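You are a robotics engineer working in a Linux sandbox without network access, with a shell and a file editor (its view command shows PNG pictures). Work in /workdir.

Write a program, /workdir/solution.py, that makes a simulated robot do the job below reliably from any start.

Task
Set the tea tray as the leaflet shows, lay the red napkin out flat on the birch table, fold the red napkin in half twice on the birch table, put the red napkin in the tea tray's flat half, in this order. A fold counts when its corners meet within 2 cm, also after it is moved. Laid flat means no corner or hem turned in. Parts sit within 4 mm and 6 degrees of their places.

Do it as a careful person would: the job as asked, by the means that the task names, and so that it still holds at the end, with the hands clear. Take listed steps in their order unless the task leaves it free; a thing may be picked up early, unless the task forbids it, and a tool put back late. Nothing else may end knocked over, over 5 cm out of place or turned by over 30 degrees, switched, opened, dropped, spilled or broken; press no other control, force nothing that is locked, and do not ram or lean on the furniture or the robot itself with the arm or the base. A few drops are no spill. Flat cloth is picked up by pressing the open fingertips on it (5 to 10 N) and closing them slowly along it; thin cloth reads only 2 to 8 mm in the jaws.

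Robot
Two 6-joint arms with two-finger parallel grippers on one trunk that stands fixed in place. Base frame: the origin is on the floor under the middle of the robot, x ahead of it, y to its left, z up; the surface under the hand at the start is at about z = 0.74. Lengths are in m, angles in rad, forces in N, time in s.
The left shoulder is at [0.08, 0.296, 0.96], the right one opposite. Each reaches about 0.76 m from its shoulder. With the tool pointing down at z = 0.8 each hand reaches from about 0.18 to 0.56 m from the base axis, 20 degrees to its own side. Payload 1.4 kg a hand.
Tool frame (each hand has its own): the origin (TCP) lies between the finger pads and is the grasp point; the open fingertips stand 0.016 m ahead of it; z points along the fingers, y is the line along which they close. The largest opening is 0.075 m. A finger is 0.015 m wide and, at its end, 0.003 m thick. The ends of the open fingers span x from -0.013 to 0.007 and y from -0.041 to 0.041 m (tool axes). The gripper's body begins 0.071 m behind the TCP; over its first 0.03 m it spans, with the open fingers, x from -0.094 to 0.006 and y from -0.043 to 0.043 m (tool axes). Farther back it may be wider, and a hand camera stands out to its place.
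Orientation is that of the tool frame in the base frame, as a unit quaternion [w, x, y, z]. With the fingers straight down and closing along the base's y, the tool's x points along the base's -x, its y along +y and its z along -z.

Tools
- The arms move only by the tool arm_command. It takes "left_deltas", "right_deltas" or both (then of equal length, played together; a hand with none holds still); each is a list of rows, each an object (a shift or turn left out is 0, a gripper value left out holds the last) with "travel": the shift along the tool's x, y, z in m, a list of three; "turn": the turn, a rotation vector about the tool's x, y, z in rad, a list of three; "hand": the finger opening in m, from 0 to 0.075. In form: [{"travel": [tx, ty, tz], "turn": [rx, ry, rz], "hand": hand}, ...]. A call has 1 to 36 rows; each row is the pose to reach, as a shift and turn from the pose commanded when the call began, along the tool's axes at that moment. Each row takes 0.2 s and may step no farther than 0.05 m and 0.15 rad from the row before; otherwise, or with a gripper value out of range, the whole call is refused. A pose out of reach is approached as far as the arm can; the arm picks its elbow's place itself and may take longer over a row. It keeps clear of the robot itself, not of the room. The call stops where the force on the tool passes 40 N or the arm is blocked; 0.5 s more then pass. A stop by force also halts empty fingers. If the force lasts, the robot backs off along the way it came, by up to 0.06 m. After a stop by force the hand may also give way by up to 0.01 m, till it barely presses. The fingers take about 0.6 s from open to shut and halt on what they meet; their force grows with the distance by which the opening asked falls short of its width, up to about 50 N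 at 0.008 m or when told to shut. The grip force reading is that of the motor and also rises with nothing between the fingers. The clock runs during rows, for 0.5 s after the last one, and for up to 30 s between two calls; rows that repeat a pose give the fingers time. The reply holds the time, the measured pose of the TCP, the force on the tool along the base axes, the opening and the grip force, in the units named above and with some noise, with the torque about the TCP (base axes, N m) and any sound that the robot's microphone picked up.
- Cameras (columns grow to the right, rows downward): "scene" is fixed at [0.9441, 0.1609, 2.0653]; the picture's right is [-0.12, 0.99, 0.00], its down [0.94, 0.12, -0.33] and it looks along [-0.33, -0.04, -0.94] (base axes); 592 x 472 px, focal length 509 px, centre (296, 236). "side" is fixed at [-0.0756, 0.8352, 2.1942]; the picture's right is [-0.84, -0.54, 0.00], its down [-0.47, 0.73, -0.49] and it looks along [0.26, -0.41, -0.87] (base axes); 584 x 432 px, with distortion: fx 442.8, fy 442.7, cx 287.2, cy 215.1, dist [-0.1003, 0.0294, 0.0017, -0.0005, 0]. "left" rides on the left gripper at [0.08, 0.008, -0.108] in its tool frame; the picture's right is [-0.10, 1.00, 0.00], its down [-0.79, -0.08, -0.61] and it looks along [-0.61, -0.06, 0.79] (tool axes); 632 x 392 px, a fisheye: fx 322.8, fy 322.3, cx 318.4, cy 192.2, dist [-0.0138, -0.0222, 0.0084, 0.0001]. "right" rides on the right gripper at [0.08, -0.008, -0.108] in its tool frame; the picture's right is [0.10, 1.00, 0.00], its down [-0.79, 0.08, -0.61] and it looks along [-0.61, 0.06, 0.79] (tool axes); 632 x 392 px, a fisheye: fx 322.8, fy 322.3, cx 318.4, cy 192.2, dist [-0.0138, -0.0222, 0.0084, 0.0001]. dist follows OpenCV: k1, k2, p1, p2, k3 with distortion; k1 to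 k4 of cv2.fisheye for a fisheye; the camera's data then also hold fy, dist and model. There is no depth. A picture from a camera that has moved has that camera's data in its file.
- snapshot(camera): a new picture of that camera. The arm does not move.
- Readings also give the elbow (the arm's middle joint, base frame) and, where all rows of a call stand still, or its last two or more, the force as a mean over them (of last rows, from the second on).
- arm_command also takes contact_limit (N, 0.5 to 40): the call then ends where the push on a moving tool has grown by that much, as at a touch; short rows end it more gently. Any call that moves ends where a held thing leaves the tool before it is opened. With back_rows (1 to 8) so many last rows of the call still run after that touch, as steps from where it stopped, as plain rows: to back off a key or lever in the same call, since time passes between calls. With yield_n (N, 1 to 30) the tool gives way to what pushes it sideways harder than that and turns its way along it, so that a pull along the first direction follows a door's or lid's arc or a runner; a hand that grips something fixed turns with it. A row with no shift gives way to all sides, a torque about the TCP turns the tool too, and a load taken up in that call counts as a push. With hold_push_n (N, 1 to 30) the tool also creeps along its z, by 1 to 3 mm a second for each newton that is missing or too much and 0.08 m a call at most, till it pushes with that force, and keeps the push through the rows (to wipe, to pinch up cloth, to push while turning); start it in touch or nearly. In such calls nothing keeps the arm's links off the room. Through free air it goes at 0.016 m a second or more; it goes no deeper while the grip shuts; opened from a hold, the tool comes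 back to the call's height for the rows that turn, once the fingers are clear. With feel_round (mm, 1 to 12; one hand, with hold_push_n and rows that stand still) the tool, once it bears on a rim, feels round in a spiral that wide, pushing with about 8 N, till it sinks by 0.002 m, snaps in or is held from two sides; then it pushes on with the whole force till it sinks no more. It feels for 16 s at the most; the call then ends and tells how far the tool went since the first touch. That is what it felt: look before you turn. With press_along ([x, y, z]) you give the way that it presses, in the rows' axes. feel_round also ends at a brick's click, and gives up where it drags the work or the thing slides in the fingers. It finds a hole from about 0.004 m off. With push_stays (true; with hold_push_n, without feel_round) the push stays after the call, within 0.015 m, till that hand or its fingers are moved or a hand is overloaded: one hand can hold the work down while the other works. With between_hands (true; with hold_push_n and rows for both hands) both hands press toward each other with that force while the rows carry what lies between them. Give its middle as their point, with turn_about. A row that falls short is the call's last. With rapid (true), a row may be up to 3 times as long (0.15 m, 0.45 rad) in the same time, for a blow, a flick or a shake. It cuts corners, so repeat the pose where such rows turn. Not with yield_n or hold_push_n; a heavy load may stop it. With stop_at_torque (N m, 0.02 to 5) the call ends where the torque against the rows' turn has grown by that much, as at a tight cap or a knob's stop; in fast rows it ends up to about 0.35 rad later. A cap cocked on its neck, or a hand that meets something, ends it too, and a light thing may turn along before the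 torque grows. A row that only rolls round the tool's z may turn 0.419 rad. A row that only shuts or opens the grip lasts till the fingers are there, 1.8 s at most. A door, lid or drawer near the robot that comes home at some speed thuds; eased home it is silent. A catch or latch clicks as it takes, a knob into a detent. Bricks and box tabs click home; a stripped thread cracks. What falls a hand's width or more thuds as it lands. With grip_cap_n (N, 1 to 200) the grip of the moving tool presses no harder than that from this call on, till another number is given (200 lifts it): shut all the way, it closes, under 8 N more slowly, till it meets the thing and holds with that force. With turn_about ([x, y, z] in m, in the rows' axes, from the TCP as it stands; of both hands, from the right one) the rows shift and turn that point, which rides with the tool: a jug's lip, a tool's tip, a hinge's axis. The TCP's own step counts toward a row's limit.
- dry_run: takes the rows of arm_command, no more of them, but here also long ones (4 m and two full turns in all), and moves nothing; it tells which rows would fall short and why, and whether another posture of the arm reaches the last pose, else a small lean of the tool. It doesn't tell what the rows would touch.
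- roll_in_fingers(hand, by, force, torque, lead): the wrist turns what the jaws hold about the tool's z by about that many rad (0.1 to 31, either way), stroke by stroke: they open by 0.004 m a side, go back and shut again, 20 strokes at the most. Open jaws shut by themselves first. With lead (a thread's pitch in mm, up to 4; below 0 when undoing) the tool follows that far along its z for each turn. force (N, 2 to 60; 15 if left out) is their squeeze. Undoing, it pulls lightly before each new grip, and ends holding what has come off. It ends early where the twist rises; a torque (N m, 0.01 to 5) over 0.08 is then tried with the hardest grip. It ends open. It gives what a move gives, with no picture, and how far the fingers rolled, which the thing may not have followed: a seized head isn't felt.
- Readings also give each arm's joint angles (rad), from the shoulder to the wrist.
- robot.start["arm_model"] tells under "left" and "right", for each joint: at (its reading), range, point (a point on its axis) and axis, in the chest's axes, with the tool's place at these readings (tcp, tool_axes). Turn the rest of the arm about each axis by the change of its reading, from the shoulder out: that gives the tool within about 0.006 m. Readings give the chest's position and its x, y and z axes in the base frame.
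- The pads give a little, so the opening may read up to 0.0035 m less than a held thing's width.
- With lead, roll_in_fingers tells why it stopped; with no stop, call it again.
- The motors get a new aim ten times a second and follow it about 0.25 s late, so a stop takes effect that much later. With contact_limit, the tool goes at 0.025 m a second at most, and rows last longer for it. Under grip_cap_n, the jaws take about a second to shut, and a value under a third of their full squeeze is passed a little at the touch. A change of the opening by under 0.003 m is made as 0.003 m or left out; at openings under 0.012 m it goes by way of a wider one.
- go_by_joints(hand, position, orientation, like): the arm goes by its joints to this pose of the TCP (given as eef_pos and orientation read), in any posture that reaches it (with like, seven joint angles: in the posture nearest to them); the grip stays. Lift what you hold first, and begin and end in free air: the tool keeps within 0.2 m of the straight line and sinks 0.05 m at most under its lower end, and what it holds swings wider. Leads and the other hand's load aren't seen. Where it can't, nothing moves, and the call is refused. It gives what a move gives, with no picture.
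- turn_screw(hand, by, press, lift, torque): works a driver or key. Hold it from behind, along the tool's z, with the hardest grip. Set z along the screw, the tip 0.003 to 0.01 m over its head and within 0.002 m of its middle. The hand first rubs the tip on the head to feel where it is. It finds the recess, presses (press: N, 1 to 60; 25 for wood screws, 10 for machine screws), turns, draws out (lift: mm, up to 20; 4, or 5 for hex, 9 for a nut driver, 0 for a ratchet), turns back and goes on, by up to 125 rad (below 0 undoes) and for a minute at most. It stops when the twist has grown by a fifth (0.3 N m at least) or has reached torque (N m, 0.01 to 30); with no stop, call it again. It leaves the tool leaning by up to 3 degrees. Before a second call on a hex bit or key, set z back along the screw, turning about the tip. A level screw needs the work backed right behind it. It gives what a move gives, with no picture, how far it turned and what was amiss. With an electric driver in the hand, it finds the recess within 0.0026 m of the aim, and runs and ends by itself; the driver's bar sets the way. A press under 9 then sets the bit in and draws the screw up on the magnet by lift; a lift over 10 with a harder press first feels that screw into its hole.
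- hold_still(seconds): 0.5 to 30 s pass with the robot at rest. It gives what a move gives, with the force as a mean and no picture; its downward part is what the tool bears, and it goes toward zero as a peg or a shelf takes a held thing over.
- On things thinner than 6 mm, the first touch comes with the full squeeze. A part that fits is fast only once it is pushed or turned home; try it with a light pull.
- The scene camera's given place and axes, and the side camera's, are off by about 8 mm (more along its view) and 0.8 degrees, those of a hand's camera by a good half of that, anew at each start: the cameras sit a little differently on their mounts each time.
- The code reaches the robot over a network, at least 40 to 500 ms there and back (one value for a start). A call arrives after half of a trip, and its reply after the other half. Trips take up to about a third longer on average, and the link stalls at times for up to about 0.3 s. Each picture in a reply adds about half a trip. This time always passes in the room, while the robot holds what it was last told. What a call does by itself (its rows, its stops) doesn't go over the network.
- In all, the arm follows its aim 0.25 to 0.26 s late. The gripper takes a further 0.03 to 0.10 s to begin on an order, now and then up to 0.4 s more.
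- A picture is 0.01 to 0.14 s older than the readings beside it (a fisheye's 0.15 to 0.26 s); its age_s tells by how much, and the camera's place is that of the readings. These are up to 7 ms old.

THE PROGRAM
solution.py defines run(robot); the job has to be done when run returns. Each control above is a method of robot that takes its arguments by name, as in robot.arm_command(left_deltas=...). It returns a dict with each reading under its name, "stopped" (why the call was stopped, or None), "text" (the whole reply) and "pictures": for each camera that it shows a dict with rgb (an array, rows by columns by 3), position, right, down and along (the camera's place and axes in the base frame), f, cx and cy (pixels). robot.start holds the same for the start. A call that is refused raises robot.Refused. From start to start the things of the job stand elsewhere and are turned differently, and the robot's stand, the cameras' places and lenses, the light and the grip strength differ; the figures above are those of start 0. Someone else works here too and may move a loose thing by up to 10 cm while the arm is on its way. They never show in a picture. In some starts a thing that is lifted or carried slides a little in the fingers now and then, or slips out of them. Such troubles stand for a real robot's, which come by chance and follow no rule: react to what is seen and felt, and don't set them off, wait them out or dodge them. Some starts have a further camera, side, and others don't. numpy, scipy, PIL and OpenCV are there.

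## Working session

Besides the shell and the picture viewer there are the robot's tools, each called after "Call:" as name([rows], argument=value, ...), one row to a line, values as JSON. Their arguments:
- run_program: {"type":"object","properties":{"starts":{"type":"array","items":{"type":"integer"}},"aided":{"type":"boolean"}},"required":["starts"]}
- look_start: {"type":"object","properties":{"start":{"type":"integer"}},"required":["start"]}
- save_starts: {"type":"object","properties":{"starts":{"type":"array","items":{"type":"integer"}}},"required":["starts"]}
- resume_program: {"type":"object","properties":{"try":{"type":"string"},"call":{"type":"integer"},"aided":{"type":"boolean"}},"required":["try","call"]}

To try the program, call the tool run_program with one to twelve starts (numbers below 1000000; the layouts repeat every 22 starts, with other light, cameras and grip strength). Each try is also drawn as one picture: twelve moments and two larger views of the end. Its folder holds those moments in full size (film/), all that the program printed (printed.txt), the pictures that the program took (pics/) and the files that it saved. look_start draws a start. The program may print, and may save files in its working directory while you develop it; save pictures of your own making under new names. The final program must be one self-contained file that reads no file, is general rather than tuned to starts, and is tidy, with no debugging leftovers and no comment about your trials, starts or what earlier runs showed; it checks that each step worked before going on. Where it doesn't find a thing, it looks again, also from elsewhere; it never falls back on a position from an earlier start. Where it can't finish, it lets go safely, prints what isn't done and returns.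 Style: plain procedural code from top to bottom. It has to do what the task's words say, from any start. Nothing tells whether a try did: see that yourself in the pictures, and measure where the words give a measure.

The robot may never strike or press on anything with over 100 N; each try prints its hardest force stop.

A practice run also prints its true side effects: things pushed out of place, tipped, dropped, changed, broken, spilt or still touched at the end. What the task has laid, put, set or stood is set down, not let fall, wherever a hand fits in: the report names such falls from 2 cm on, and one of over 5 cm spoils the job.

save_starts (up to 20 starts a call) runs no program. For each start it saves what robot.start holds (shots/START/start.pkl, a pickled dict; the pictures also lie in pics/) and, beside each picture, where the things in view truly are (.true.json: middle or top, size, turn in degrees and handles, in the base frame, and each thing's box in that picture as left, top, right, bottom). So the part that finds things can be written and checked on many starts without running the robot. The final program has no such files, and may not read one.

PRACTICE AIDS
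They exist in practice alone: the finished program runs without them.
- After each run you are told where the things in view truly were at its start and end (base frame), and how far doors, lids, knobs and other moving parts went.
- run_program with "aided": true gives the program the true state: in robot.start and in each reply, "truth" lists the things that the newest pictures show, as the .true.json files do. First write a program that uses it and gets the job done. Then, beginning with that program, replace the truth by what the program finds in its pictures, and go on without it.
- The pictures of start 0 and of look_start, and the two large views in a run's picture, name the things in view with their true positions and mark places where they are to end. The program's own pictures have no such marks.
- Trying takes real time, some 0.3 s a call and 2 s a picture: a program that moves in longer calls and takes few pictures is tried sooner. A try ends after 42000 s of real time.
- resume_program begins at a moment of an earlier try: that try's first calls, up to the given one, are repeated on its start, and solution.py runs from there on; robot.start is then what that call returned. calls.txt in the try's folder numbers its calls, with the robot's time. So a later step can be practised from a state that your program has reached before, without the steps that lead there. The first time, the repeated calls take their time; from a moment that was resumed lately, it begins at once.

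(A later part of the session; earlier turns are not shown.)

Call:
run_program(starts=[308,309,310,311,312,314,316,318,321,322,323,329], aided=true)

```text
start 308: the program ran to its end; ended at 1464 s after 769 calls; force stops 0; side effects: none; picture: runs/115_start308/film.png
truly, at the start (base frame, m): wooden tea tray middle [0.516, 0.351, 0.751], turned -86.0 degrees; tea cup middle [0.338, 0.543, 0.784], turned 59.0 degrees; mint tea tin middle [0.294, 0.283, 0.778], turned -112.0 degrees; sugar pot middle [0.341, 0.213, 0.77], turned 107.0 degrees; tea infuser middle [0.315, 0.46, 0.775], turned -90.0 degrees; cup lid middle [0.315, 0.37, 0.763], turned -90.0 degrees; sugar pot lid middle [0.285, 0.121, 0.757], turned -139.0 degrees; red napkin middle [0.42, -0.223, 0.756], its own corners [[0.445, -0.117, 0.765], [0.452, -0.228, 0.741], [0.47, -0.364, 0.75], [0.321, -0.165, 0.741]], 35% lying open; birch table top [0.63, 0.17, 0.74], turned -90.0 degrees; tea tray's flat half top [0.522, 0.274, 0.745], turned -86.0 degrees; drying board middle [0.315, 0.34, 0.744], turned -90.0 degrees
truly, at the end (base frame, m): wooden tea tray middle [0.516, 0.351, 0.751], turned -86.0 degrees; tea cup middle [0.338, 0.543, 0.784], turned 59.0 degrees; mint tea tin middle [0.294, 0.283, 0.778], turned -112.0 degrees; sugar pot middle [0.341, 0.213, 0.77], turned 107.0 degrees; tea infuser middle [0.315, 0.46, 0.775], turned -90.0 degrees; cup lid middle [0.315, 0.37, 0.763], turned -90.0 degrees; sugar pot lid middle [0.285, 0.121, 0.757], turned -139.0 degrees; red napkin middle [0.371, -0.217, 0.748], its own corners [[0.368, -0.023, 0.742], [0.429, -0.172, 0.755], [0.343, -0.33, 0.751], [0.466, -0.288, 0.741]], 33% lying open; birch table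 top [0.63, 0.17, 0.74], turned -90.0 degrees; tea tray's flat half top [0.522, 0.274, 0.745], turned -86.0 degrees; moisture meter middle [0.25, -0.617, 0.91], turned 90.0 degrees; copper watering jug middle [0.038, -0.681, 0.962], turned -70.0 degrees; drying board middle [0.315, 0.34, 0.744], turned -90.0 degrees; seedling tray middle [0.52, -0.66, 0.934], turned 90.0 degrees; soaking bowl middle [-0.17, -0.63, 0.928], turned 90.0 degrees

start 309: the program ran to its end; ended at 499 s after 235 calls; force stops 0; side effects: none; picture: runs/115_start309/film.png
truly, at the start (base frame, m): wooden tea tray middle [0.597, 0.328, 0.751], turned -90.0 degrees; tea cup middle [0.407, 0.533, 0.784], turned 14.0 degrees; mint tea tin middle [0.441, 0.246, 0.778], turned -9.0 degrees; sugar pot middle [0.429, 0.168, 0.77], turned 73.0 degrees; tea infuser middle [0.415, 0.41, 0.775], turned -90.0 degrees; cup lid middle [0.415, 0.32, 0.763], turned -90.0 degrees; sugar pot lid middle [0.392, 0.089, 0.757], turned -18.0 degrees; red napkin middle [0.475, -0.276, 0.756], its own corners [[0.496, -0.175, 0.761], [0.502, -0.27, 0.741], [0.552, -0.415, 0.761], [0.412, -0.248, 0.741]], 36% lying open; birch table top [0.73, 0.12, 0.74], turned -90.0 degrees; tea tray's flat half top [0.598, 0.251, 0.745], turned -90.0 degrees; drying board middle [0.415, 0.29, 0.744], turned -90.0 degrees
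truly, at the end (base frame, m): wooden tea tray middle [0.597, 0.328, 0.751], turned -90.0 degrees; tea cup middle [0.407, 0.533, 0.784], turned 14.0 degrees; mint tea tin middle [0.441, 0.246, 0.778], turned -9.0 degrees; sugar pot middle [0.429, 0.168, 0.77], turned 73.0 degrees; tea infuser middle [0.415, 0.41, 0.775], turned -90.0 degrees; cup lid middle [0.415, 0.32, 0.763], turned -90.0 degrees; sugar pot lid middle [0.392, 0.089, 0.757], turned -18.0 degrees; red napkin middle [0.475, -0.276, 0.756], its own corners [[0.496, -0.175, 0.761], [0.502, -0.27, 0.741], [0.552, -0.415, 0.761], [0.412, -0.248, 0.741]], 36% lying open; birch table top [0.73, 0.12, 0.74], turned -90.0 degrees; tea tray's flat half top [0.598, 0.251, 0.745], turned -90.0 degrees; moisture meter middle [0.35, -0.667, 0.91], turned 90.0 degrees; copper watering jug middle [0.138, -0.731, 0.962], turned -70.0 degrees; drying board middle [0.415, 0.29, 0.744], turned -90.0 degrees; soaking bowl middle [-0.07, -0.68, 0.928], turned 90.0 degrees; seed jar lid middle [0.01, -0.85, 0.984], turned 90.0 degrees; seed jar middle [0.01, -0.85, 0.944], turned 90.0 degrees

start 310: the program ran to its end; ended at 1185 s after 620 calls; force stops 0; side effects: desk napkin on the floor; picture: runs/115_start310/film.png
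truly, at the start (base frame, m): wooden tea tray middle [0.506, 0.338, 0.751], turned -89.0 degrees; tea cup middle [0.294, 0.544, 0.784], turned 162.0 degrees; mint tea tin middle [0.306, 0.262, 0.778], turned -24.0 degrees; sugar pot middle [0.303, 0.187, 0.77], turned -137.0 degrees; tea infuser middle [0.293, 0.449, 0.775], turned -5.0 degrees; cup lid middle [0.281, 0.362, 0.763], turned 121.0 degrees; sugar pot lid middle [0.277, 0.111, 0.757], turned 56.0 degrees; red napkin middle [0.441, -0.239, 0.758], its own corners [[0.493, -0.146, 0.749], [0.486, -0.255, 0.741], [0.436, -0.402, 0.741], [0.358, -0.151, 0.741]], 37% lying open; birch table top [0.63, 0.17, 0.74], turned -90.0 degrees; tea tray's flat half top [0.508, 0.261, 0.745], turned -89.0 degrees; drying board middle [0.315, 0.34, 0.744], turned -90.0 degrees
truly, at the end (base frame, m): wooden tea tray middle [0.506, 0.338, 0.751], turned -89.0 degrees; tea cup middle [0.294, 0.544, 0.784], turned 162.0 degrees; mint tea tin middle [0.306, 0.262, 0.778], turned -24.0 degrees; sugar pot middle [0.303, 0.187, 0.77], turned -137.0 degrees; tea infuser middle [0.293, 0.449, 0.775], turned -5.0 degrees; cup lid middle [0.281, 0.362, 0.763], turned 121.0 degrees; sugar pot lid middle [0.277, 0.111, 0.757], turned 56.0 degrees; red napkin middle [0.199, -0.18, 0.031], its own corners [[0.241, -0.103, 0.002], [0.03, -0.198, 0.047], [0.285, -0.301, 0.001], [0.291, -0.103, 0.001]], 38% lying open; birch table top [0.63, 0.17, 0.74], turned -90.0 degrees; tea tray's flat half top [0.508, 0.261, 0.745], turned -89.0 degrees; moisture meter middle [0.25, -0.617, 0.91], turned 90.0 degrees; copper watering jug middle [0.038, -0.681, 0.962], turned -70.0 degrees; drying board middle [0.315, 0.34, 0.744], turned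 -90.0 degrees; seedling tray middle [0.52, -0.66, 0.934], turned 90.0 degrees; soaking bowl middle [-0.17, -0.63, 0.928], turned 90.0 degrees

start 311: the program ran to its end; ended at 1352 s after 764 calls; force stops 0; side effects: none; picture: runs/115_start311/film.png
truly, at the start (base frame, m): wooden tea tray middle [0.51, 0.28, 0.751], turned -90.0 degrees; tea cup middle [0.337, 0.496, 0.784], turned 13.0 degrees; mint tea tin middle [0.315, 0.234, 0.778], turned -90.0 degrees; sugar pot middle [0.315, 0.154, 0.77], turned -90.0 degrees; tea infuser middle [0.315, 0.41, 0.775], turned -90.0 degrees; cup lid middle [0.35, 0.333, 0.763], turned 3.0 degrees; sugar pot lid middle [0.315, 0.077, 0.757], turned -90.0 degrees; red napkin middle [0.444, -0.316, 0.758], its own corners [[0.508, -0.225, 0.765], [0.483, -0.339, 0.741], [0.423, -0.467, 0.741], [0.383, -0.219, 0.741]], 35% lying open; birch table top [0.63, 0.12, 0.74], turned -90.0 degrees; tea tray's flat half top [0.51, 0.204, 0.745], turned -90.0 degrees; drying board middle [0.315, 0.29, 0.744], turned -90.0 degrees
truly, at the end (base frame, m): wooden tea tray middle [0.51, 0.28, 0.751], turned -90.0 degrees; tea cup middle [0.337, 0.496, 0.784], turned 13.0 degrees; mint tea tin middle [0.315, 0.234, 0.778], turned -90.0 degrees; sugar pot middle [0.315, 0.154, 0.77], turned -90.0 degrees; tea infuser middle [0.315, 0.41, 0.775], turned -90.0 degrees; cup lid middle [0.35, 0.333, 0.763], turned 3.0 degrees; sugar pot lid middle [0.315, 0.077, 0.757], turned -90.0 degrees; red napkin middle [0.267, -0.215, 0.757], its own corners [[0.242, -0.128, 0.755], [0.282, -0.122, 0.741], [0.414, -0.251, 0.747], [0.237, -0.33, 0.745]], 34% lying open; birch table top [0.63, 0.12, 0.74],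 turned -90.0 degrees; tea tray's flat half top [0.51, 0.204, 0.745], turned -90.0 degrees; moisture meter middle [0.25, -0.667, 0.91], turned 90.0 degrees; drying board middle [0.315, 0.29, 0.744], turned -90.0 degrees; copper watering jug middle [0.038, -0.731, 0.962], turned -70.0 degrees; seedling tray middle [0.52, -0.71, 0.934], turned 90.0 degrees

start 312: the program ran to its end; ended at 1922 s after 1028 calls; force stops 1, the hardest at 40 N; side effects: none; picture: runs/115_start312/film.png
truly, at the start (base frame, m): wooden tea tray middle [0.618, 0.302, 0.751], turned -90.0 degrees; tea cup middle [0.437, 0.5, 0.784], turned 177.0 degrees; mint tea tin middle [0.363, 0.216, 0.776], turned -172.0 degrees; sugar pot middle [0.448, 0.142, 0.77], turned 151.0 degrees; tea infuser middle [0.427, 0.395, 0.775], turned 178.0 degrees; cup lid middle [0.415, 0.32, 0.763], turned -90.0 degrees; sugar pot lid middle [0.39, 0.051, 0.757], turned -122.0 degrees; red napkin middle [0.54, -0.257, 0.759], its own corners [[0.582, -0.157, 0.756], [0.591, -0.281, 0.741], [0.547, -0.413, 0.741], [0.438, -0.173, 0.741]], 37% lying open; birch table top [0.73, 0.12, 0.74], turned -90.0 degrees; tea tray's flat half top [0.618, 0.226, 0.745], turned -90.0 degrees; drying board middle [0.415, 0.29, 0.744], turned -90.0 degrees
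truly, at the end (base frame, m): wooden tea tray middle [0.618, 0.302, 0.751], turned -90.0 degrees; tea cup middle [0.437, 0.5, 0.784], turned 177.0 degrees; mint tea tin middle [0.363, 0.216, 0.776], turned -172.0 degrees; sugar pot middle [0.451, 0.149, 0.77], turned 142.0 degrees; tea infuser middle [0.427, 0.395, 0.775], turned 178.0 degrees; cup lid middle [0.415, 0.32, 0.763], turned -90.0 degrees; sugar pot lid middle [0.39, 0.051, 0.757], turned -122.0 degrees; red napkin middle [0.455, -0.167, 0.741], its own corners [[0.363, -0.31, 0.742], [0.621, -0.145, 0.742], [0.62, -0.132, 0.741], [0.367, -0.316, 0.741]], 52% lying open; birch table top [0.73, 0.12, 0.74], turned -90.0 degrees; tea tray's flat half top [0.618, 0.226, 0.745], turned -90.0 degrees; moisture meter middle [0.35, -0.667, 0.91], turned 90.0 degrees; copper watering jug middle [0.138, -0.731, 0.962], turned -70.0 degrees; soaking bowl middle [-0.07, -0.68, 0.928], turned 90.0 degrees; drying board middle [0.415, 0.29, 0.744], turned -90.0 degrees; seed jar lid middle [0.01, -0.85, 0.984], turned 90.0 degrees; seed jar middle [0.01, -0.85, 0.944], turned 90.0 degrees

start 314: the program ran to its end; ended at 1394 s after 806 calls; force stops 0; side effects: none; picture: runs/115_start314/film.png
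truly, at the start (base frame, m): wooden tea tray middle [0.61, 0.33, 0.751], turned -90.0 degrees; tea cup middle [0.418, 0.569, 0.784], turned 83.0 degrees; mint tea tin middle [0.469, 0.303, 0.775], turned 174.0 degrees; sugar pot middle [0.415, 0.204, 0.77], turned -90.0 degrees; tea infuser middle [0.383, 0.462, 0.775], turned -169.0 degrees; cup lid middle [0.362, 0.288, 0.76], turned -29.0 degrees; sugar pot lid middle [0.367, 0.085, 0.754], turned -91.0 degrees; red napkin middle [0.483, -0.254, 0.759], its own corners [[0.546, -0.15, 0.754], [0.512, -0.265, 0.741], [0.498, -0.401, 0.766], [0.389, -0.182, 0.741]], 32% lying open; birch table top [0.73, 0.17, 0.74], turned -90.0 degrees; tea tray's flat half top [0.61, 0.254, 0.745], turned -90.0 degrees; drying board middle [0.415, 0.34, 0.744], turned -90.0 degrees
truly, at the end (base frame, m): wooden tea tray middle [0.61, 0.33, 0.751], turned -90.0 degrees; tea cup middle [0.418, 0.569, 0.784], turned 82.0 degrees; mint tea tin middle [0.469, 0.303, 0.775], turned 174.0 degrees; sugar pot middle [0.415, 0.204, 0.77], turned -90.0 degrees; tea infuser middle [0.383, 0.462, 0.775], turned -169.0 degrees; cup lid middle [0.362, 0.288, 0.76], turned -29.0 degrees; sugar pot lid middle [0.356, 0.092, 0.749], turned -77.0 degrees; red napkin middle [0.622, 0.252, 0.749], its own corners [[0.555, 0.175, 0.747], [0.556, 0.173, 0.747], [0.562, 0.173, 0.746], [0.557, 0.172, 0.756]], 25% lying open; birch table top [0.73, 0.17, 0.74], turned -90.0 degrees; tea tray's flat half top [0.61, 0.254, 0.745], turned -90.0 degrees; moisture meter middle [0.35, -0.617, 0.91], turned 90.0 degrees; copper watering jug middle [0.138, -0.681, 0.962], turned -70.0 degrees; drying board middle [0.415, 0.34, 0.744], turned -90.0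 degrees; soaking bowl middle [-0.07, -0.63, 0.928], turned 90.0 degrees; seed jar lid middle [0.01, -0.8, 0.984], turned 90.0 degrees; seed jar middle [0.01, -0.8, 0.944], turned 90.0 degrees

start 316: the program ran to its end; ended at 769 s after 429 calls; force stops 0; side effects: desk napkin on the floor; picture: runs/115_start316/film.png
truly, at the start (base frame, m): wooden tea tray middle [0.56, 0.23, 0.751], turned -90.0 degrees; tea cup middle [0.343, 0.505, 0.781], turned -78.0 degrees; mint tea tin middle [0.381, 0.192, 0.778], turned 75.0 degrees; sugar pot middle [0.308, 0.122, 0.766], turned 0.0 degrees; tea infuser middle [0.395, 0.366, 0.775], turned -42.0 degrees; cup lid middle [0.365, 0.27, 0.763], turned -90.0 degrees; sugar pot lid middle [0.365, 0.027, 0.757], turned -90.0 degrees; red napkin middle [0.475, -0.334, 0.758], its own corners [[0.541, -0.241, 0.759], [0.506, -0.34, 0.74], [0.488, -0.467, 0.741], [0.382, -0.24, 0.741]], 34% lying open; birch table top [0.68, 0.07, 0.74], turned -90.0 degrees; tea tray's flat half top [0.56, 0.154, 0.745], turned -90.0 degrees; drying board middle [0.365, 0.24, 0.744], turned -90.0 degrees
truly, at the end (base frame, m): wooden tea tray middle [0.558, 0.237, 0.751], turned -91.0 degrees; tea cup middle [0.343, 0.505, 0.781], turned -78.0 degrees; mint tea tin middle [0.381, 0.192, 0.778], turned 75.0 degrees; sugar pot middle [0.308, 0.122, 0.766], turned 0.0 degrees; tea infuser middle [0.395, 0.366, 0.775], turned -42.0 degrees; cup lid middle [0.365, 0.27, 0.763], turned -90.0 degrees; sugar pot lid middle [0.365, 0.027, 0.757], turned -90.0 degrees; red napkin middle [0.278, -0.224, 0.014], its own corners [[0.274, -0.303, 0.001], [0.29, -0.052, 0.003], [0.205, -0.245, 0.017], [0.332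, -0.37, 0.001]], 25% lying open; birch table top [0.68, 0.07, 0.74], turned -90.0 degrees; tea tray's flat half top [0.557, 0.16, 0.745], turned -91.0 degrees; moisture meter middle [0.3, -0.717, 0.91], turned 90.0 degrees; copper watering jug middle [0.088, -0.781, 0.962], turned -70.0 degrees; drying board middle [0.365, 0.24, 0.744], turned -90.0 degrees

start 318: the program ran to its end; ended at 1509 s after 813 calls; force stops 0; side effects: none; picture: runs/115_start318/film.png
truly, at the start (base frame, m): wooden tea tray middle [0.51, 0.38, 0.751], turned -90.0 degrees; tea cup middle [0.261, 0.623, 0.781], turned 161.0 degrees; mint tea tin middle [0.265, 0.33, 0.776], turned 120.0 degrees; sugar pot middle [0.368, 0.233, 0.767], turned -83.0 degrees; tea infuser middle [0.371, 0.626, 0.772], turned -72.0 degrees; cup lid middle [0.267, 0.42, 0.761], turned 122.0 degrees; sugar pot lid middle [0.294, 0.174, 0.757], turned -114.0 degrees; red napkin middle [0.37, -0.21, 0.757], its own corners [[0.397, -0.118, 0.757], [0.402, -0.218, 0.741], [0.412, -0.364, 0.741], [0.248, -0.178, 0.741]], 37% lying open; birch table top [0.63, 0.22, 0.74], turned -90.0 degrees; tea tray's flat half top [0.51, 0.304, 0.745], turned -90.0 degrees; drying board middle [0.315, 0.39, 0.744], turned -90.0 degrees
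truly, at the end (base frame, m): wooden tea tray middle [0.536, 0.389, 0.751], turned -84.0 degrees; tea cup middle [0.261, 0.631, 0.781], turned 174.0 degrees; mint tea tin middle [0.272, 0.337, 0.774], turned 134.0 degrees; sugar pot middle [0.408, 0.248, 0.762], turned -49.0 degrees; tea infuser middle [0.373, 0.635, 0.772], turned -84.0 degrees; cup lid middle [0.271, 0.427, 0.759], turned 140.0 degrees; sugar pot lid middle [0.25, 0.189, 0.749], turned -78.0 degrees; red napkin middle [0.315, -0.084, 0.731], its own corners [[0.454, 0.066, 0.75], [0.224, 0.059, 0.659], [0.239, -0.164, 0.665], [0.454, -0.193, 0.741]], 66% lying open; birch table top [0.63, 0.22, 0.74], turned -90.0 degrees; tea tray's flat half top [0.543, 0.313, 0.745], turned -84.0 degrees; moisture meter middle [0.25, -0.567, 0.91], turned 90.0 degrees; copper watering jug middle [0.038, -0.631, 0.962], turned -70.0 degrees; drying board middle [0.331, 0.41, 0.744], turned -86.0 degrees; seedling tray middle [0.52, -0.61, 0.934], turned 90.0 degrees; soaking bowl middle [-0.17, -0.58, 0.928], turned 90.0 degrees; seed jar lid middle [-0.09, -0.75, 0.984], turned 90.0 degrees

start 321: the program ran to its end; ended at 1599 s after 899 calls; force stops 0; side effects: none; picture: runs/115_start321/film.png
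truly, at the start (base frame, m): wooden tea tray middle [0.569, 0.284, 0.751], turned -89.0 degrees; tea cup middle [0.348, 0.529, 0.784], turned -12.0 degrees; mint tea tin middle [0.327, 0.224, 0.778], turned -50.0 degrees; sugar pot middle [0.365, 0.154, 0.77], turned -90.0 degrees; tea infuser middle [0.397, 0.416, 0.775], turned -113.0 degrees; cup lid middle [0.375, 0.31, 0.763], turned 5.0 degrees; sugar pot lid middle [0.365, 0.077, 0.757], turned -90.0 degrees; red napkin middle [0.477, -0.283, 0.757], its own corners [[0.556, -0.195, 0.752], [0.523, -0.302, 0.741], [0.476, -0.438, 0.761], [0.379, -0.205, 0.741]], 37% lying open; birch table top [0.68, 0.12, 0.74], turned -90.0 degrees; tea tray's flat half top [0.569, 0.207, 0.745], turned -89.0 degrees; drying board middle [0.365, 0.29, 0.744], turned -90.0 degrees
truly, at the end (base frame, m): wooden tea tray middle [0.569, 0.284, 0.751], turned -89.0 degrees; tea cup middle [0.348, 0.529, 0.784], turned -12.0 degrees; mint tea tin middle [0.327, 0.224, 0.778], turned -50.0 degrees; sugar pot middle [0.365, 0.154, 0.77], turned -90.0 degrees; tea infuser middle [0.397, 0.416, 0.775], turned -113.0 degrees; cup lid middle [0.375, 0.31, 0.763], turned 5.0 degrees; sugar pot lid middle [0.365, 0.077, 0.757], turned -90.0 degrees; red napkin middle [0.465, -0.156, 0.741], its own corners [[0.304, -0.009, 0.741], [0.601, -0.015, 0.767], [0.619, -0.308, 0.743], [0.313, -0.312, 0.755]], 99% lying open; birch table top [0.68, 0.12, 0.74], turned -90.0 degrees; tea tray's flat half top [0.569, 0.207, 0.745], turned -89.0 degrees; moisture meter middle [0.3, -0.667, 0.91], turned 90.0 degrees; copper watering jug middle [0.088, -0.731, 0.962], turned -70.0 degrees; drying board middle [0.365, 0.29, 0.744], turned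 -90.0 degrees; soaking bowl middle [-0.12, -0.68, 0.928], turned 90.0 degrees; seedling tray middle [0.57, -0.71, 0.934], turned 90.0 degrees

start 322: the program ran to its end; ended at 1193 s after 701 calls; force stops 0; side effects: desk napkin on the floor; picture: runs/115_start322/film.png
truly, at the start (base frame, m): wooden tea tray middle [0.56, 0.38, 0.751], turned -90.0 degrees; tea cup middle [0.343, 0.626, 0.784], turned -107.0 degrees; mint tea tin middle [0.335, 0.328, 0.778], turned -161.0 degrees; sugar pot middle [0.333, 0.254, 0.77], turned -14.0 degrees; tea infuser middle [0.329, 0.514, 0.775], turned -78.0 degrees; cup lid middle [0.396, 0.416, 0.763], turned -23.0 degrees; sugar pot lid middle [0.365, 0.177, 0.757], turned -90.0 degrees; red napkin middle [0.46, -0.17, 0.758], its own corners [[0.498, -0.087, 0.764], [0.492, -0.185, 0.741], [0.463, -0.328, 0.763], [0.351, -0.099, 0.741]], 37% lying open; birch table top [0.68, 0.22, 0.74], turned -90.0 degrees; tea tray's flat half top [0.56, 0.304, 0.745], turned -90.0 degrees; drying board middle [0.365, 0.39, 0.744], turned -90.0 degrees
truly, at the end (base frame, m): wooden tea tray middle [0.56, 0.38, 0.751], turned -90.0 degrees; tea cup middle [0.343, 0.628, 0.784], turned -106.0 degrees; mint tea tin middle [0.339, 0.33, 0.778], turned -161.0 degrees; sugar pot middle [0.338, 0.256, 0.77], turned -13.0 degrees; tea infuser middle [0.33, 0.516, 0.775], turned -77.0 degrees; cup lid middle [0.399, 0.419, 0.763], turned -22.0 degrees; sugar pot lid middle [0.376, 0.188, 0.757], turned -82.0 degrees; red napkin middle [0.325, -0.186, 0.012], its own corners [[0.464, -0.155, 0.009], [0.302, -0.343, 0.001], [0.283, -0.114, 0.001], [0.263, -0.032, 0.006]], 43% lying open; birch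 table top [0.68, 0.22, 0.74], turned -90.0 degrees; tea tray's flat half top [0.56, 0.304, 0.745], turned -90.0 degrees; moisture meter middle [0.3, -0.567, 0.91], turned 90.0 degrees; copper watering jug middle [0.088, -0.631, 0.962], turned -70.0 degrees; drying board middle [0.368, 0.392, 0.744], turned -89.0 degrees; soaking bowl middle [-0.12, -0.58, 0.928], turned 90.0 degrees; seedling tray middle [0.57, -0.61, 0.934], turned 90.0 degrees; seed jar lid middle [-0.04, -0.75, 0.984], turned 90.0 degrees

start 323: the program ran to its end; ended at 1608 s after 988 calls; force stops 0; side effects: desk napkin on the floor; picture: runs/115_start323/film.png
truly, at the start (base frame, m): wooden tea tray middle [0.521, 0.302, 0.751], turned -89.0 degrees; tea cup middle [0.311, 0.53, 0.784], turned -168.0 degrees; mint tea tin middle [0.315, 0.234, 0.778], turned -90.0 degrees; sugar pot middle [0.315, 0.154, 0.77], turned -90.0 degrees; tea infuser middle [0.28, 0.407, 0.775], turned -38.0 degrees; cup lid middle [0.279, 0.306, 0.763], turned -10.0 degrees; sugar pot lid middle [0.315, 0.077, 0.757], turned -90.0 degrees; red napkin middle [0.459, -0.304, 0.758], its own corners [[0.457, -0.2, 0.761], [0.507, -0.289, 0.741], [0.546, -0.42, 0.741], [0.343, -0.276, 0.741]], 34% lying open; birch table top [0.63, 0.12, 0.74], turned -90.0 degrees; tea tray's flat half top [0.523, 0.226, 0.745], turned -89.0 degrees; drying board middle [0.315, 0.29, 0.744], turned -90.0 degrees
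truly, at the end (base frame, m): wooden tea tray middle [0.521, 0.302, 0.751], turned -89.0 degrees; tea cup middle [0.311, 0.53, 0.784], turned -168.0 degrees; mint tea tin middle [0.315, 0.234, 0.778], turned -90.0 degrees; sugar pot middle [0.315, 0.154, 0.77], turned -90.0 degrees; tea infuser middle [0.28, 0.407, 0.775], turned -38.0 degrees; cup lid middle [0.279, 0.306, 0.763], turned -10.0 degrees; sugar pot lid middle [0.315, 0.077, 0.757], turned -90.0 degrees; red napkin middle [0.174, -0.307, 0.014], its own corners [[0.282, -0.374, 0.001], [0.171, -0.229, 0.001], [0.147, -0.203, 0.019], [0.126, -0.436, 0.032]], 27% lying open; birch table top [0.63, 0.12, 0.74], turned -90.0 degrees; tea tray's flat half top [0.523, 0.226, 0.745], turned -89.0 degrees; moisture meter middle [0.25, -0.667, 0.91], turned 90.0 degrees; copper watering jug middle [0.038, -0.731, 0.962], turned -70.0 degrees; drying board middle [0.315, 0.29, 0.744], turned -90.0 degrees; seedling tray middle [0.52, -0.71, 0.934], turned 90.0 degrees; soaking bowl middle [-0.17, -0.68, 0.928], turned 90.0 degrees

start 329: the program ran to its end; ended at 1923 s after 944 calls; force stops 1, the hardest at 51 N; side effects: none; picture: runs/115_start329/film.png
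truly, at the start (base frame, m): wooden tea tray middle [0.569, 0.347, 0.751], turned -89.0 degrees; tea cup middle [0.331, 0.563, 0.784], turned 162.0 degrees; mint tea tin middle [0.391, 0.368, 0.778], turned 86.0 degrees; sugar pot middle [0.419, 0.198, 0.767], turned 100.0 degrees; tea infuser middle [0.339, 0.469, 0.775], turned 103.0 degrees; cup lid middle [0.311, 0.385, 0.76], turned -81.0 degrees; sugar pot lid middle [0.34, 0.218, 0.757], turned 117.0 degrees; red napkin middle [0.498, -0.238, 0.756], its own corners [[0.586, -0.15, 0.751], [0.523, -0.23, 0.741], [0.501, -0.39, 0.741], [0.418, -0.155, 0.741]], 36% lying open; birch table top [0.68, 0.17, 0.74], turned -90.0 degrees; tea tray's flat half top [0.57, 0.27, 0.745], turned -89.0 degrees; drying board middle [0.365, 0.34, 0.744], turned -90.0 degrees
truly, at the end (base frame, m): wooden tea tray middle [0.569, 0.347, 0.751], turned -89.0 degrees; tea cup middle [0.331, 0.563, 0.784], turned 162.0 degrees; mint tea tin middle [0.391, 0.368, 0.778], turned 86.0 degrees; sugar pot middle [0.419, 0.198, 0.767], turned 100.0 degrees; tea infuser middle [0.339, 0.469, 0.775], turned 103.0 degrees; cup lid middle [0.311, 0.385, 0.76], turned -81.0 degrees; sugar pot lid middle [0.34, 0.218, 0.757], turned 117.0 degrees; red napkin middle [0.51, -0.121, 0.745], its own corners [[0.54, -0.257, 0.752], [0.668, 0.002, 0.742], [0.375, 0.028, 0.741], [0.363, -0.2, 0.745]], 72% lying open; birch table top [0.68, 0.17, 0.74], turned -90.0 degrees; tea tray's flat half top [0.57, 0.27, 0.745], turned -89.0 degrees; moisture meter middle [0.3, -0.617, 0.91], turned 90.0 degrees; copper watering jug middle [0.088, -0.681, 0.962], turned -70.0 degrees; drying board middle [0.365, 0.34, 0.744], turned -90.0 degrees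; soaking bowl middle [-0.12, -0.63, 0.928], turned 90.0 degrees; seedling tray middle [0.57, -0.66, 0.934], turned 90.0 degrees; seed jar lid middle [-0.04, -0.8, 0.984], turned 90.0 degrees
```

```bash
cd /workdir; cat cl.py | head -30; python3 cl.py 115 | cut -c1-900
```

```text
# condensed cloth log: cl.py RUN [starts]
import sys,glob,re
for d in sorted(glob.glob(f'runs/{sys.argv[1]}_start*')):
    if len(sys.argv)>2 and d.split('start')[-1] not in sys.argv[2].split(','): continue
    out=[]; op=''
    for l in open(d+'/dbg.txt'):
        if l.startswith('SHOT') and ' open ' in l: op=l.split()[6]
        if l.startswith('FLAT'): out.append((re.findall(r"'(\w+)'",l) or ['-'])[0][:3]+op[-3:].replace('1.0','*'))
        elif l.startswith(('RESULT','FAILED','PARTS FAILED','Trace')): out.append(l.strip())
        elif l.startswith(('FOLD','TRAY')): out.append('\n     '+re.sub(r'\.(?=[ \]])','',' '.join(l.split())))
        elif l.startswith(('  fold','  to tray')): out.append(re.sub(r"['{} ]",'',l.strip()))
    print(d[5:],' '.join(out))
115_start308 RESULT variant 0.012 -.35 spr.46 com.65 dra.72 lay.74 dip.99 fold1.18l:[(-87,10),(-135,36)],r:[(-267,20),(45,40)] 
     FOLD1 10:306 20:312 21:10 30:7 31:306 32:311 [154 310 154 319] 3 0.504 fold-0.56l:[(-42,48),(-90,49)],r:[(-42,20),(-90,15)] 
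     FOLD2 10:306 20:312 21:10 30:7 31:306 32:311 [154 310 155 319] 3 0.504 fold-0.56l:[(-42,48),(-90,49)],r:[(-42,20),(-90,15)] 
     FOLD2 10:306 20:312 21:10 30:7 31:306 32:311 [154 310 154 319] 3 0.504 fold-0.56l:[(-42,48),(-90,49)],r:[(-42,20),(-90,15)] 
     FOLD2 10:306 20:312 21:10 30:7 31:306 32:311 [154 310 154 319] 3 0.504 fold-0.56l:[(-42,48),(-90,49)],r:[(-42,20),(-90,15)] 
     FOLD2 10:306 20:312 21:10 30:7 31:306 32:311 [154 310 154 319] 3 0.504 -.25 spr.29 com.29 dra.29 spr.32 com.34 lay.48 dra.57 lay.42 dra.42 spr0.5 com.75 dra.93 lay.52 dra.52 lay.28 dra.29 spr0.3 com.28 lay.26 dra.28 spr.29 com.33 dra.32 RESULT stopped the napkin could not be laid flat
115_start309 RESULT variant 0.026 -.36 spr.36 com.36 mis.36 spr.36 com.36 mis.36 spr.36 com.36 mis.36 spr.36 com.36 mis.36 spr.36 com.36 mis.36 spr.36 com.36 mis.36 spr.36 com.36 mis.36 spr.36 com.36 RESULT stopped the napkin could not be laid flat
115_start310 RESULT variant 0.012 -.37 spr.64 com.81 lay.75 dip.99 fold2.36l:[(-86,0),(-150,35)],r:[(-266,10),(30,36)] 
     FOLD1 10:301 20:312 21:12 30:3 31:303 32:313 [155 311 156 317] 3 0.507 fold-0.21l:[(-59,48),(-90,49)],r:[(-59,30),(-90,16)] 
     FOLD2 10:9 20:6 21:10 30:3 31:9 32:4 [156 154 153 158] 4 0.249 RESULT variant 0.026 forced reset -.31 spr.32 com.36 lay.28 dra.31 spr.43 com.44 dra.45 lay0.3 dra0.3 spr.32 com.32 lay.24 dra.24 spr.24 RESULT stopped the napkin is nowhere to be seen on the table
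115_start311 RESULT variant 0.026 -.35 spr0.8 com.91 mis.98 pus.87 dip* dra.98 fold-47.98l:[(-86,0),(-147,34)],r:[(-266,10),(-183,34)] 
     FOLD1 10:311 20:319 21:12 30:26 31:289 32:297 [155 317 154 305] 9 0.496 fold0.3l:[(-68,35),(-90,36)],r:[(-248,44),(90,28)] 
     FOLD2 10:12 20:3 21:14 30:26 31:23 32:30 [157 159 153 158] 3 0.256 RESULT variant 0.012 forced reset -.43 spr0.6 com.62 lay.71 dra.79 lay.57 dra.68 lay.59 dra0.8 lay.68 dra.77 lay0.6 com.77 dra0.8 mis0.8 com0.8 mis0.8 com0.8 mis0.8 com.78 mis.78 com.82 mis.82 com.74 RESULT stopped the napkin could not be laid flat
115_start312 RESULT variant 0.012 -.37 spr.69 com.79 lay.74 dip.99 dra.99 fold1.87l:[(-85,30),(-135,40)],r:[(-265,20),(27,38)] 
     FOLD1 10:309 20:317 21:9 30:3 31:309 32:317 [157 317 154 316] 5 0.511 fold-1.0l:[(-34,44),(-75,45)],r:[(-34,25),(-75,19)] 
     FOLD2 10:44 20:40 21:7 30:5 31:42 32:37 [198 149 154 143] 17 0.258 -0.3 spr.29 com.29 mis.29 spr.34 com.33 dra.35 spr.35 com.35 mis.35 spr.35 com.33 dra.33 spr.35 com.35 lay.43 dra0.5 lay.58 dra.94 dra.97 pus.86 dip.99 fold1.92l:[(-88,30),(-150,36)],r:[(-268,20),(30,40)] 
     FOLD1 10:311 20:315 21:5 30:3 31:308 32:312 [154 314 154 313] 4 0.501 fold-0.05l:[(-58,35),(-90,36)],r:[(-58,40),(-90,24)] 
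     FOLD2 10:311 20:315 21:5 30:3 31:308 32:312 [154 314 154 313] 4 0.501 fold-0.09l:[(-58,35),(-90,36)],r:[(-58,40),(-90,24)] 
     FOLD2 10:311 20:315 21:5 30:3 31:308 32:312 [154 314 154 312] 4 0.5 fold-0.05l:[(-59,35),(-90,36)],r:[(-59,40),(-90,24)] 
     FOLD2 10:311 20:315 21:5 30:3 31:308 32:312 [154 314 154 312] 4 0.5 fold-0.1l:[(-58,35),(-90,36)],r:[(-58,40),(-90,24)] 
     FOLD2 10:311 20:315 21:5 30:3 31:308 32:312 [154 314 154 312] 4 0.5 -.31 spr.33 com.33 dra.32 spr.34 com.34 dra.38 spr0.4 com.46 lay.39 dra.73 dra.96 dra.96 pus.82 dip.98 dra.98 fold1.7l:[(-88,30),(-150,36)],r:[(-268,20),(30,40)] RESULT stopped time is up
115_start314 RESULT variant 0.012 -.32 spr.61 com.61 dra.62 lay.82 dip.91 pus.85 dip.95 dra.99 fold3.05l:[(-81,10),(-132,39)],r:[(-261,0),(30,35)] 
     FOLD1 10:310 20:317 21:8 30:5 31:306 32:314 [155 314 154 315] 5 0.506 fold0.11l:[(-58,44),(-90,45)],r:[(-238,30),(90,16)] 
     FOLD2 10:7 20:7 21:7 30:3 31:6 32:4 [157 156 152 158] 2 0.252 RESULT variant 0.026 forced reset -.37 spr.38 com.45 lay.38 dra.56 mis.56 com.67 lay.69 dra.86 dra.86 lay.63 dra.94 dra.97 dra.92 lay.71 dip.96 dra.99 fold3.04l:[(-82,10),(-132,39)],r:[(-262,0),(30,35)] 
     FOLD1 10:315 20:311 21:3 30:6 31:312 32:309 [154 314 154 316] 3 0.504 fold0.19l:[(-58,40),(-90,41)],r:[(-238,35),(90,20)] 
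     FOLD2 10:2 20:8 21:6 30:7 31:8 32:11 [160 150 151 159] 3 0.25 totray0.01l:[(68,20),(61,31)] 
     TRAY 10:2 20:7 21:6 30:9 31:9 32:11 [161 163 155 156] 6 0.262
115_start316 RESULT variant 0.012 -.34 spr.69 com.66 lay.74 dip.99 fold2.17l:[(-88,20),(-150,35)],r:[(-268,0),(30,35)] 
     FOLD1 10:309 20:313 21:7 30:4 31:307 32:312 [157 313 151 317] 4 0.504 fold0.0l:[(-59,44),(-90,45)],r:[(-239,35),(90,20)] 
     FOLD2 10:20 20:16 21:7 30:3 31:18 32:13 [151 150 160 160] 3 0.25 RESULT variant 0.026 forced reset -.29 spr0.3 com0.3 mis0.3 spr.38 com.38 lay.31 spr.35 RESULT stopped the napkin is nowhere to be seen on the table
115_start318 RESULT variant 0.012 -.37 spr.62 com.83 dra.88 lay0.7 dip* dra.98 fold2.76l:[(-261,20),(30,35)],r:[(-261,10),(30,36)] 
     FOLD1 10:309 20:318 21:8 30:12 31:306 32:315 [154 313 153 314] 4 0.5 fold0.2l:[(-58,40),(-90,41)],r:[(-238,40),(90,24)] 
     FOLD2 10:4 20:6 21:7 30:4 31:6 32:2 [155 154 153 157] 3 0.249 RESULT variant 0.026 forced reset -.26 spr.29 com.38 dra.42 spr.46 com.55 dra.58 lay.43 dra.49 lay.59 dra.88 pus.88 dip.91 pus.79 dip.92 dra.91 lay.53 dra.77 dra.79 lay.46 dra0.7 dra.76 lay.54 dra.77 RESULT stopped the napkin could not be laid flat
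115_start321 RESULT variant 0.026 -.37 spr.66 com.78 lay.69 dip.98 fold2.16l:[(-93,10),(-147,35)],r:[(87,10),(15,36)] 
     FOLD1 10:307 20:318 21:11 30:11 31:303 32:314 [156 316 153 315] 4 0.506 fold0.48l:[(-74,40),(-90,41)],r:[(-254,40),(90,24)] 
     FOLD2 10:28 20:11 21:32 30:10 31:30 32:2 [157 163 148 158] 4 0.253 RESULT variant 0.012 forced reset -.31 spr.31 com.32 lay.28 dra.36 spr0.4 com0.4 lay.71 dra.93 lay0.7 dra.96 lay0.7 dra.99 dra.98 lay.73 dra.99 dra.98 lay.74 dra.99 lay0.7 dra.99 lay.72 dra.95 lay0.7 RESULT stopped the napkin could not be laid flat
115_start322 RESULT variant 0.012 -.37 spr.68 com.82 lay.73 dip.98 dra* fold3.26l:[(90,0),(15,40)],r:[(90,10),(15,36)] 
     FOLD1 10:308 20:315 21:8 30:3 31:309 32:316 [153 315 153 315] 3 0.502 fold0.48l:[(-73,40),(-90,41)],r:[(-253,40),(90,24)] 
     FOLD2 10:8 20:10 21:9 30:9 31:8 32:5 [149 151 154 161] 4 0.245 RESULT variant 0.026 forced reset -.24 spr.22 com.27 dra.27 spr.29 com.29 lay.29 dra.34 spr0.4 com.54 dra.57 lay.59 dra.74 dra.76 lay.61 dra.86 dra.85 RESULT stopped the napkin is nowhere to be seen on the table
115_start323 RESULT variant 0.026 -.34 spr.68 com.88 lay.77 dip* fold2.16l:[(-80,10),(-150,36)],r:[(-260,20),(30,40)] 
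     FOLD1 10:307 20:312 21:6 30:7 31:304 32:310 [154 311 157 317] 4 0.509 fold0.3l:[(-58,44),(-90,45)],r:[(-58,35),(-90,20)] 
     FOLD2 10:4 20:2 21:3 30:3 31:5 32:2 [155 152 153 154] 3 0.245 RESULT variant 0.012 forced reset -.31 spr0.4 com.43 lay.75 dip* dra.99 fold2.16l:[(-83,10),(-150,36)],r:[(-263,20),(30,40)] 
     FOLD1 10:312 20:316 21:3 30:4 31:308 32:312 [156 311 154 317] 2 0.506 fold0.3l:[(-59,44),(-90,45)],r:[(-59,35),(-90,20)] 
     FOLD2 10:57 20:44 21:13 30:6 31:61 32:48 [185 145 140 207] 34 0.269 -.29 dra0.3 spr.29 com.29 lay.36 dra.37 spr.38 com.39 lay.33 dra.42 spr.43 com.42 lay.33 dra.33 spr.34 com.34 lay.26 dra.27 spr.27 com.34 RESULT stopped the napkin is nowhere to be seen on the table
115_start329 RESULT variant 0.026 -.36 spr.74 com.93 pus.85 dip* dra* fold2.59l:[(-83,0),(-132,35)],r:[(-263,0),(30,35)] 
     FOLD1 10:310 20:318 21:7 30:5 31:308 32:316 [155 315 154 315] 2 0.507 fold0.05l:[(-59,44),(-90,45)],r:[(-239,30),(90,16)] 
     FOLD2 10:21 20:19 21:6 30:12 31:11 32:7 [160 156 155 159] 4 0.258 RESULT variant 0.012 forced reset -.42 spr.45 com.45 lay0.5 dra.66 lay.66 dra.82 dra.82 lay.71 dip* dra* fold2.64l:[(-83,0),(-132,35)],r:[(-263,0),(30,35)] 
     FOLD1 10:316 20:319 21:3 30:4 31:312 32:315 [155 316 155 317] 3 0.51 fold0.07l:[(-59,44),(-90,45)],r:[(-239,30),(90,16)] 
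     FOLD2 10:62 20:60 21:12 30:6 31:55 32:53 [186 149 143 205] 35 0.274 -.28 dra0.3 spr0.3 com0.3 mis0.3 spr.29 com.28 lay.26 spr.26 com.26 lay.31 dra.31 spr.32 com.34 lay.39 dra0.7 RESULT stopped time is up
```

```bash
cd /workdir && sed -n 1,22p runs/115_start309/dbg.txt | cut -c1-260; echo; grep -A14 "^FOLD1" runs/115_start308/dbg.txt | cut -c1-230; echo; grep -A9 "^FOLD1" runs/115_start312/dbg.txt | tail -9 | cut -c1-230
```

```text
RESULT variant 0.026
table [0.7401 0.1157 0.0116] 1.0
board [0.4236 0.2856 0.0106] 0.9090909090909091
tray [0.604  0.323  0.0112] 1.0
calibration [0.98 0.75 0.68 0.82 0.72 0.9  0.86 0.69 0.55 0.75 0.6  0.42 0.42 0.79 0.97 1.  ] {'table': array([0.7296, 0.1245, 0.0109]), 'board': array([0.4135, 0.2921, 0.0094]), 'tray': array([0.5948, 0.3313, 0.0078])} {'left': array([-0.0168,  0.0285,  0.007
       -0.0005, -0.0069, -0.0012]), 'right': array([ 0.0042,  0.0021, -0.012 , -0.0092,  0.0178, -0.0496,  0.0158, -0.0052, -0.006 , -0.0013,  0.0006, -0.0026, -0.004 , -0.0114,  0.0002,  0.0004,  0.    , -0.011 ,
        0.0081, -0.0032, -0.0089]), 'scene': array([-0.0009,  0.0025, -0.0068, -0.0065,  0.0031, -0.    ]), 'side': array([0., 0., 0., 0., 0., 0.])}
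SHOT 34 flat t 67 open 0.36 top 49 sides [97, 155, 219, 113] diag [246, 93] z [21, 1, 21, 1] w [750, 750]
CHECKPOINT flat0 call 34 t 67.3
FLAT [] 0.342 [159. 174. 235. 194.] [ 6. 17.  9.  8.] 36 far flat False
  slide 0.62 {'r': [(60, 0), (60, 0)]} {'r': [[0.06, -0.36], [0.08, -0.15]]}
  look 39 [ 0.    0.    0.62 16.  ] [ 1.2 -0.2 -0.7 -0.5  0.6 -0.2  0.   0.   0.   0.   0. ]
  cloth shift right [-0. -0.] 0.61
SHOT 42 flat t 81 open 0.36 top 49 sides [97, 155, 219, 113] diag [246, 93] z [21, 1, 21, 1] w [750, 750]
CHECKPOINT flat1 call 42 t 81.2
FLAT ['spread'] 0.342 [160. 173. 234. 194.] [ 5. 18.  8.  8.] 36 far flat False
  slide 0.1 {'l': [(-45, 48), (-45, 48)], 'r': [(30, 0), (30, 0)]} {'l': [[0.12, -0.38], [0.03, -0.24], [0.12, -0.24]], 'r': [[0.13, -0.49], [0.03, -0.41], [0.12, -0.41]]}
  look 47 [ 0.    0.    0.98 55.  ] [ 0.4  2.1  0.7 -5.8 -0.6 -5.3  0.   0.   0.   0.   0. ]
  cloth shift left [ 2. -0.] 0.91
  look 48 [ 1.    2.    0.93 38.  ] [ 2.8  0.6  0.7 -3.5  2.5  4.2  0.  -0.  -0.   0.   0. ]
  cloth shift right [-24.  24.] 0.35
SHOT 52 flat t 105 open 0.36 top 49 sides [97, 155, 219, 113] diag [246, 93] z [21, 1, 21, 1] w [750, 750]

FOLD1 10:306 20:312 21:10 30:7 31:306 32:311 [154. 310. 154. 319.] 3 0.504
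CHECKPOINT fold1_187 call 187 t 357.4
  fold -0.56 {'l': [(-42, 48), (-90, 49)], 'r': [(-42, 20), (-90, 15)]}
  fresh red 0.0
  look 193 [  0.     0.     0.66 134.  ] [ 1.2 -2.3  6.8  2.7 -4.   1.4  0.   0.   0.   0.   0. ]
  cloth shift left [ 2. -0.] 0.68
SHOT 197 fold2 t 382 open 0.52 top 12 sides [307, 11, 312, 7] diag [312, 307] z [3, 10, 1, 1] w [749, 749]
FOLD2 10:306 20:312 21:10 30:7 31:306 32:311 [154. 310. 155. 319.] 3 0.504
CHECKPOINT fold2_197 call 197 t 381.8
  fold -0.56 {'l': [(-42, 48), (-90, 49)], 'r': [(-42, 20), (-90, 15)]}
  fresh red 0.0
  look 202 [  0.     0.     0.65 132.  ] [ 0.3 -2.2  6.8  3.  -4.1  2.   0.   0.   0.   0.   0. ]
  cloth shift left [ 2. -0.] 0.62
SHOT 206 fold2 t 405 open 0.52 top 12 sides [307, 11, 312, 7] diag [312, 307] z [3, 10, 1, 1] w [749, 749]
FOLD2 10:306 20:312 21:10 30:7 31:306 32:311 [154. 310. 154. 319.] 3 0.504

CHECKPOINT fold1_638 call 638 t 1165.7
  fold -0.05 {'l': [(-58, 35), (-90, 36)], 'r': [(-58, 40), (-90, 24)]}
  !! 639 1172.4 ['right hand out of reach, approached as far as the arm can: row 23 (row 23: joint 4 at its end (1 is at the shoulder); short by 0.007 m and 0.052 rad)']
  !! 641 1175.0 ['right hand out of reach, approached as far as the arm can: row 1 (row 1: joint 4 at its end (1 is at the shoulder); short by 0.006 m and 0.0 rad)']
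  !! 642 1177.3 ['right hand out of reach, approached as far as the arm can: row 8 (row 8: joint 4 at its end (1 is at the shoulder); short by 0.006 m and 0.052 rad)']
  !! 644 1180.1 ['right hand out of reach, approached as far as the arm can: row 2 (row 2: joint 4 at its end (1 is at the shoulder); short by 0.009 m and 0.0 rad)']
  !! 645 1182.8 ['right hand out of reach, approached as far as the arm can: row 9 (row 9: joint 4 at its end (1 is at the shoulder); short by 0.022 m and 0.122 rad)']
  !! 647 1185.6 ['right hand out of reach, approached as far as the arm can: row 1 (row 1: joint 4 at its end (1 is at the shoulder); short by 0.006 m and 0.0 rad)']
  !! 648 1188.3 ['right hand out of reach, approached as far as the arm can: row 9 (row 9: joint 4 at its end (1 is at the shoulder); short by 0.025 m and 0.122 rad)']
```

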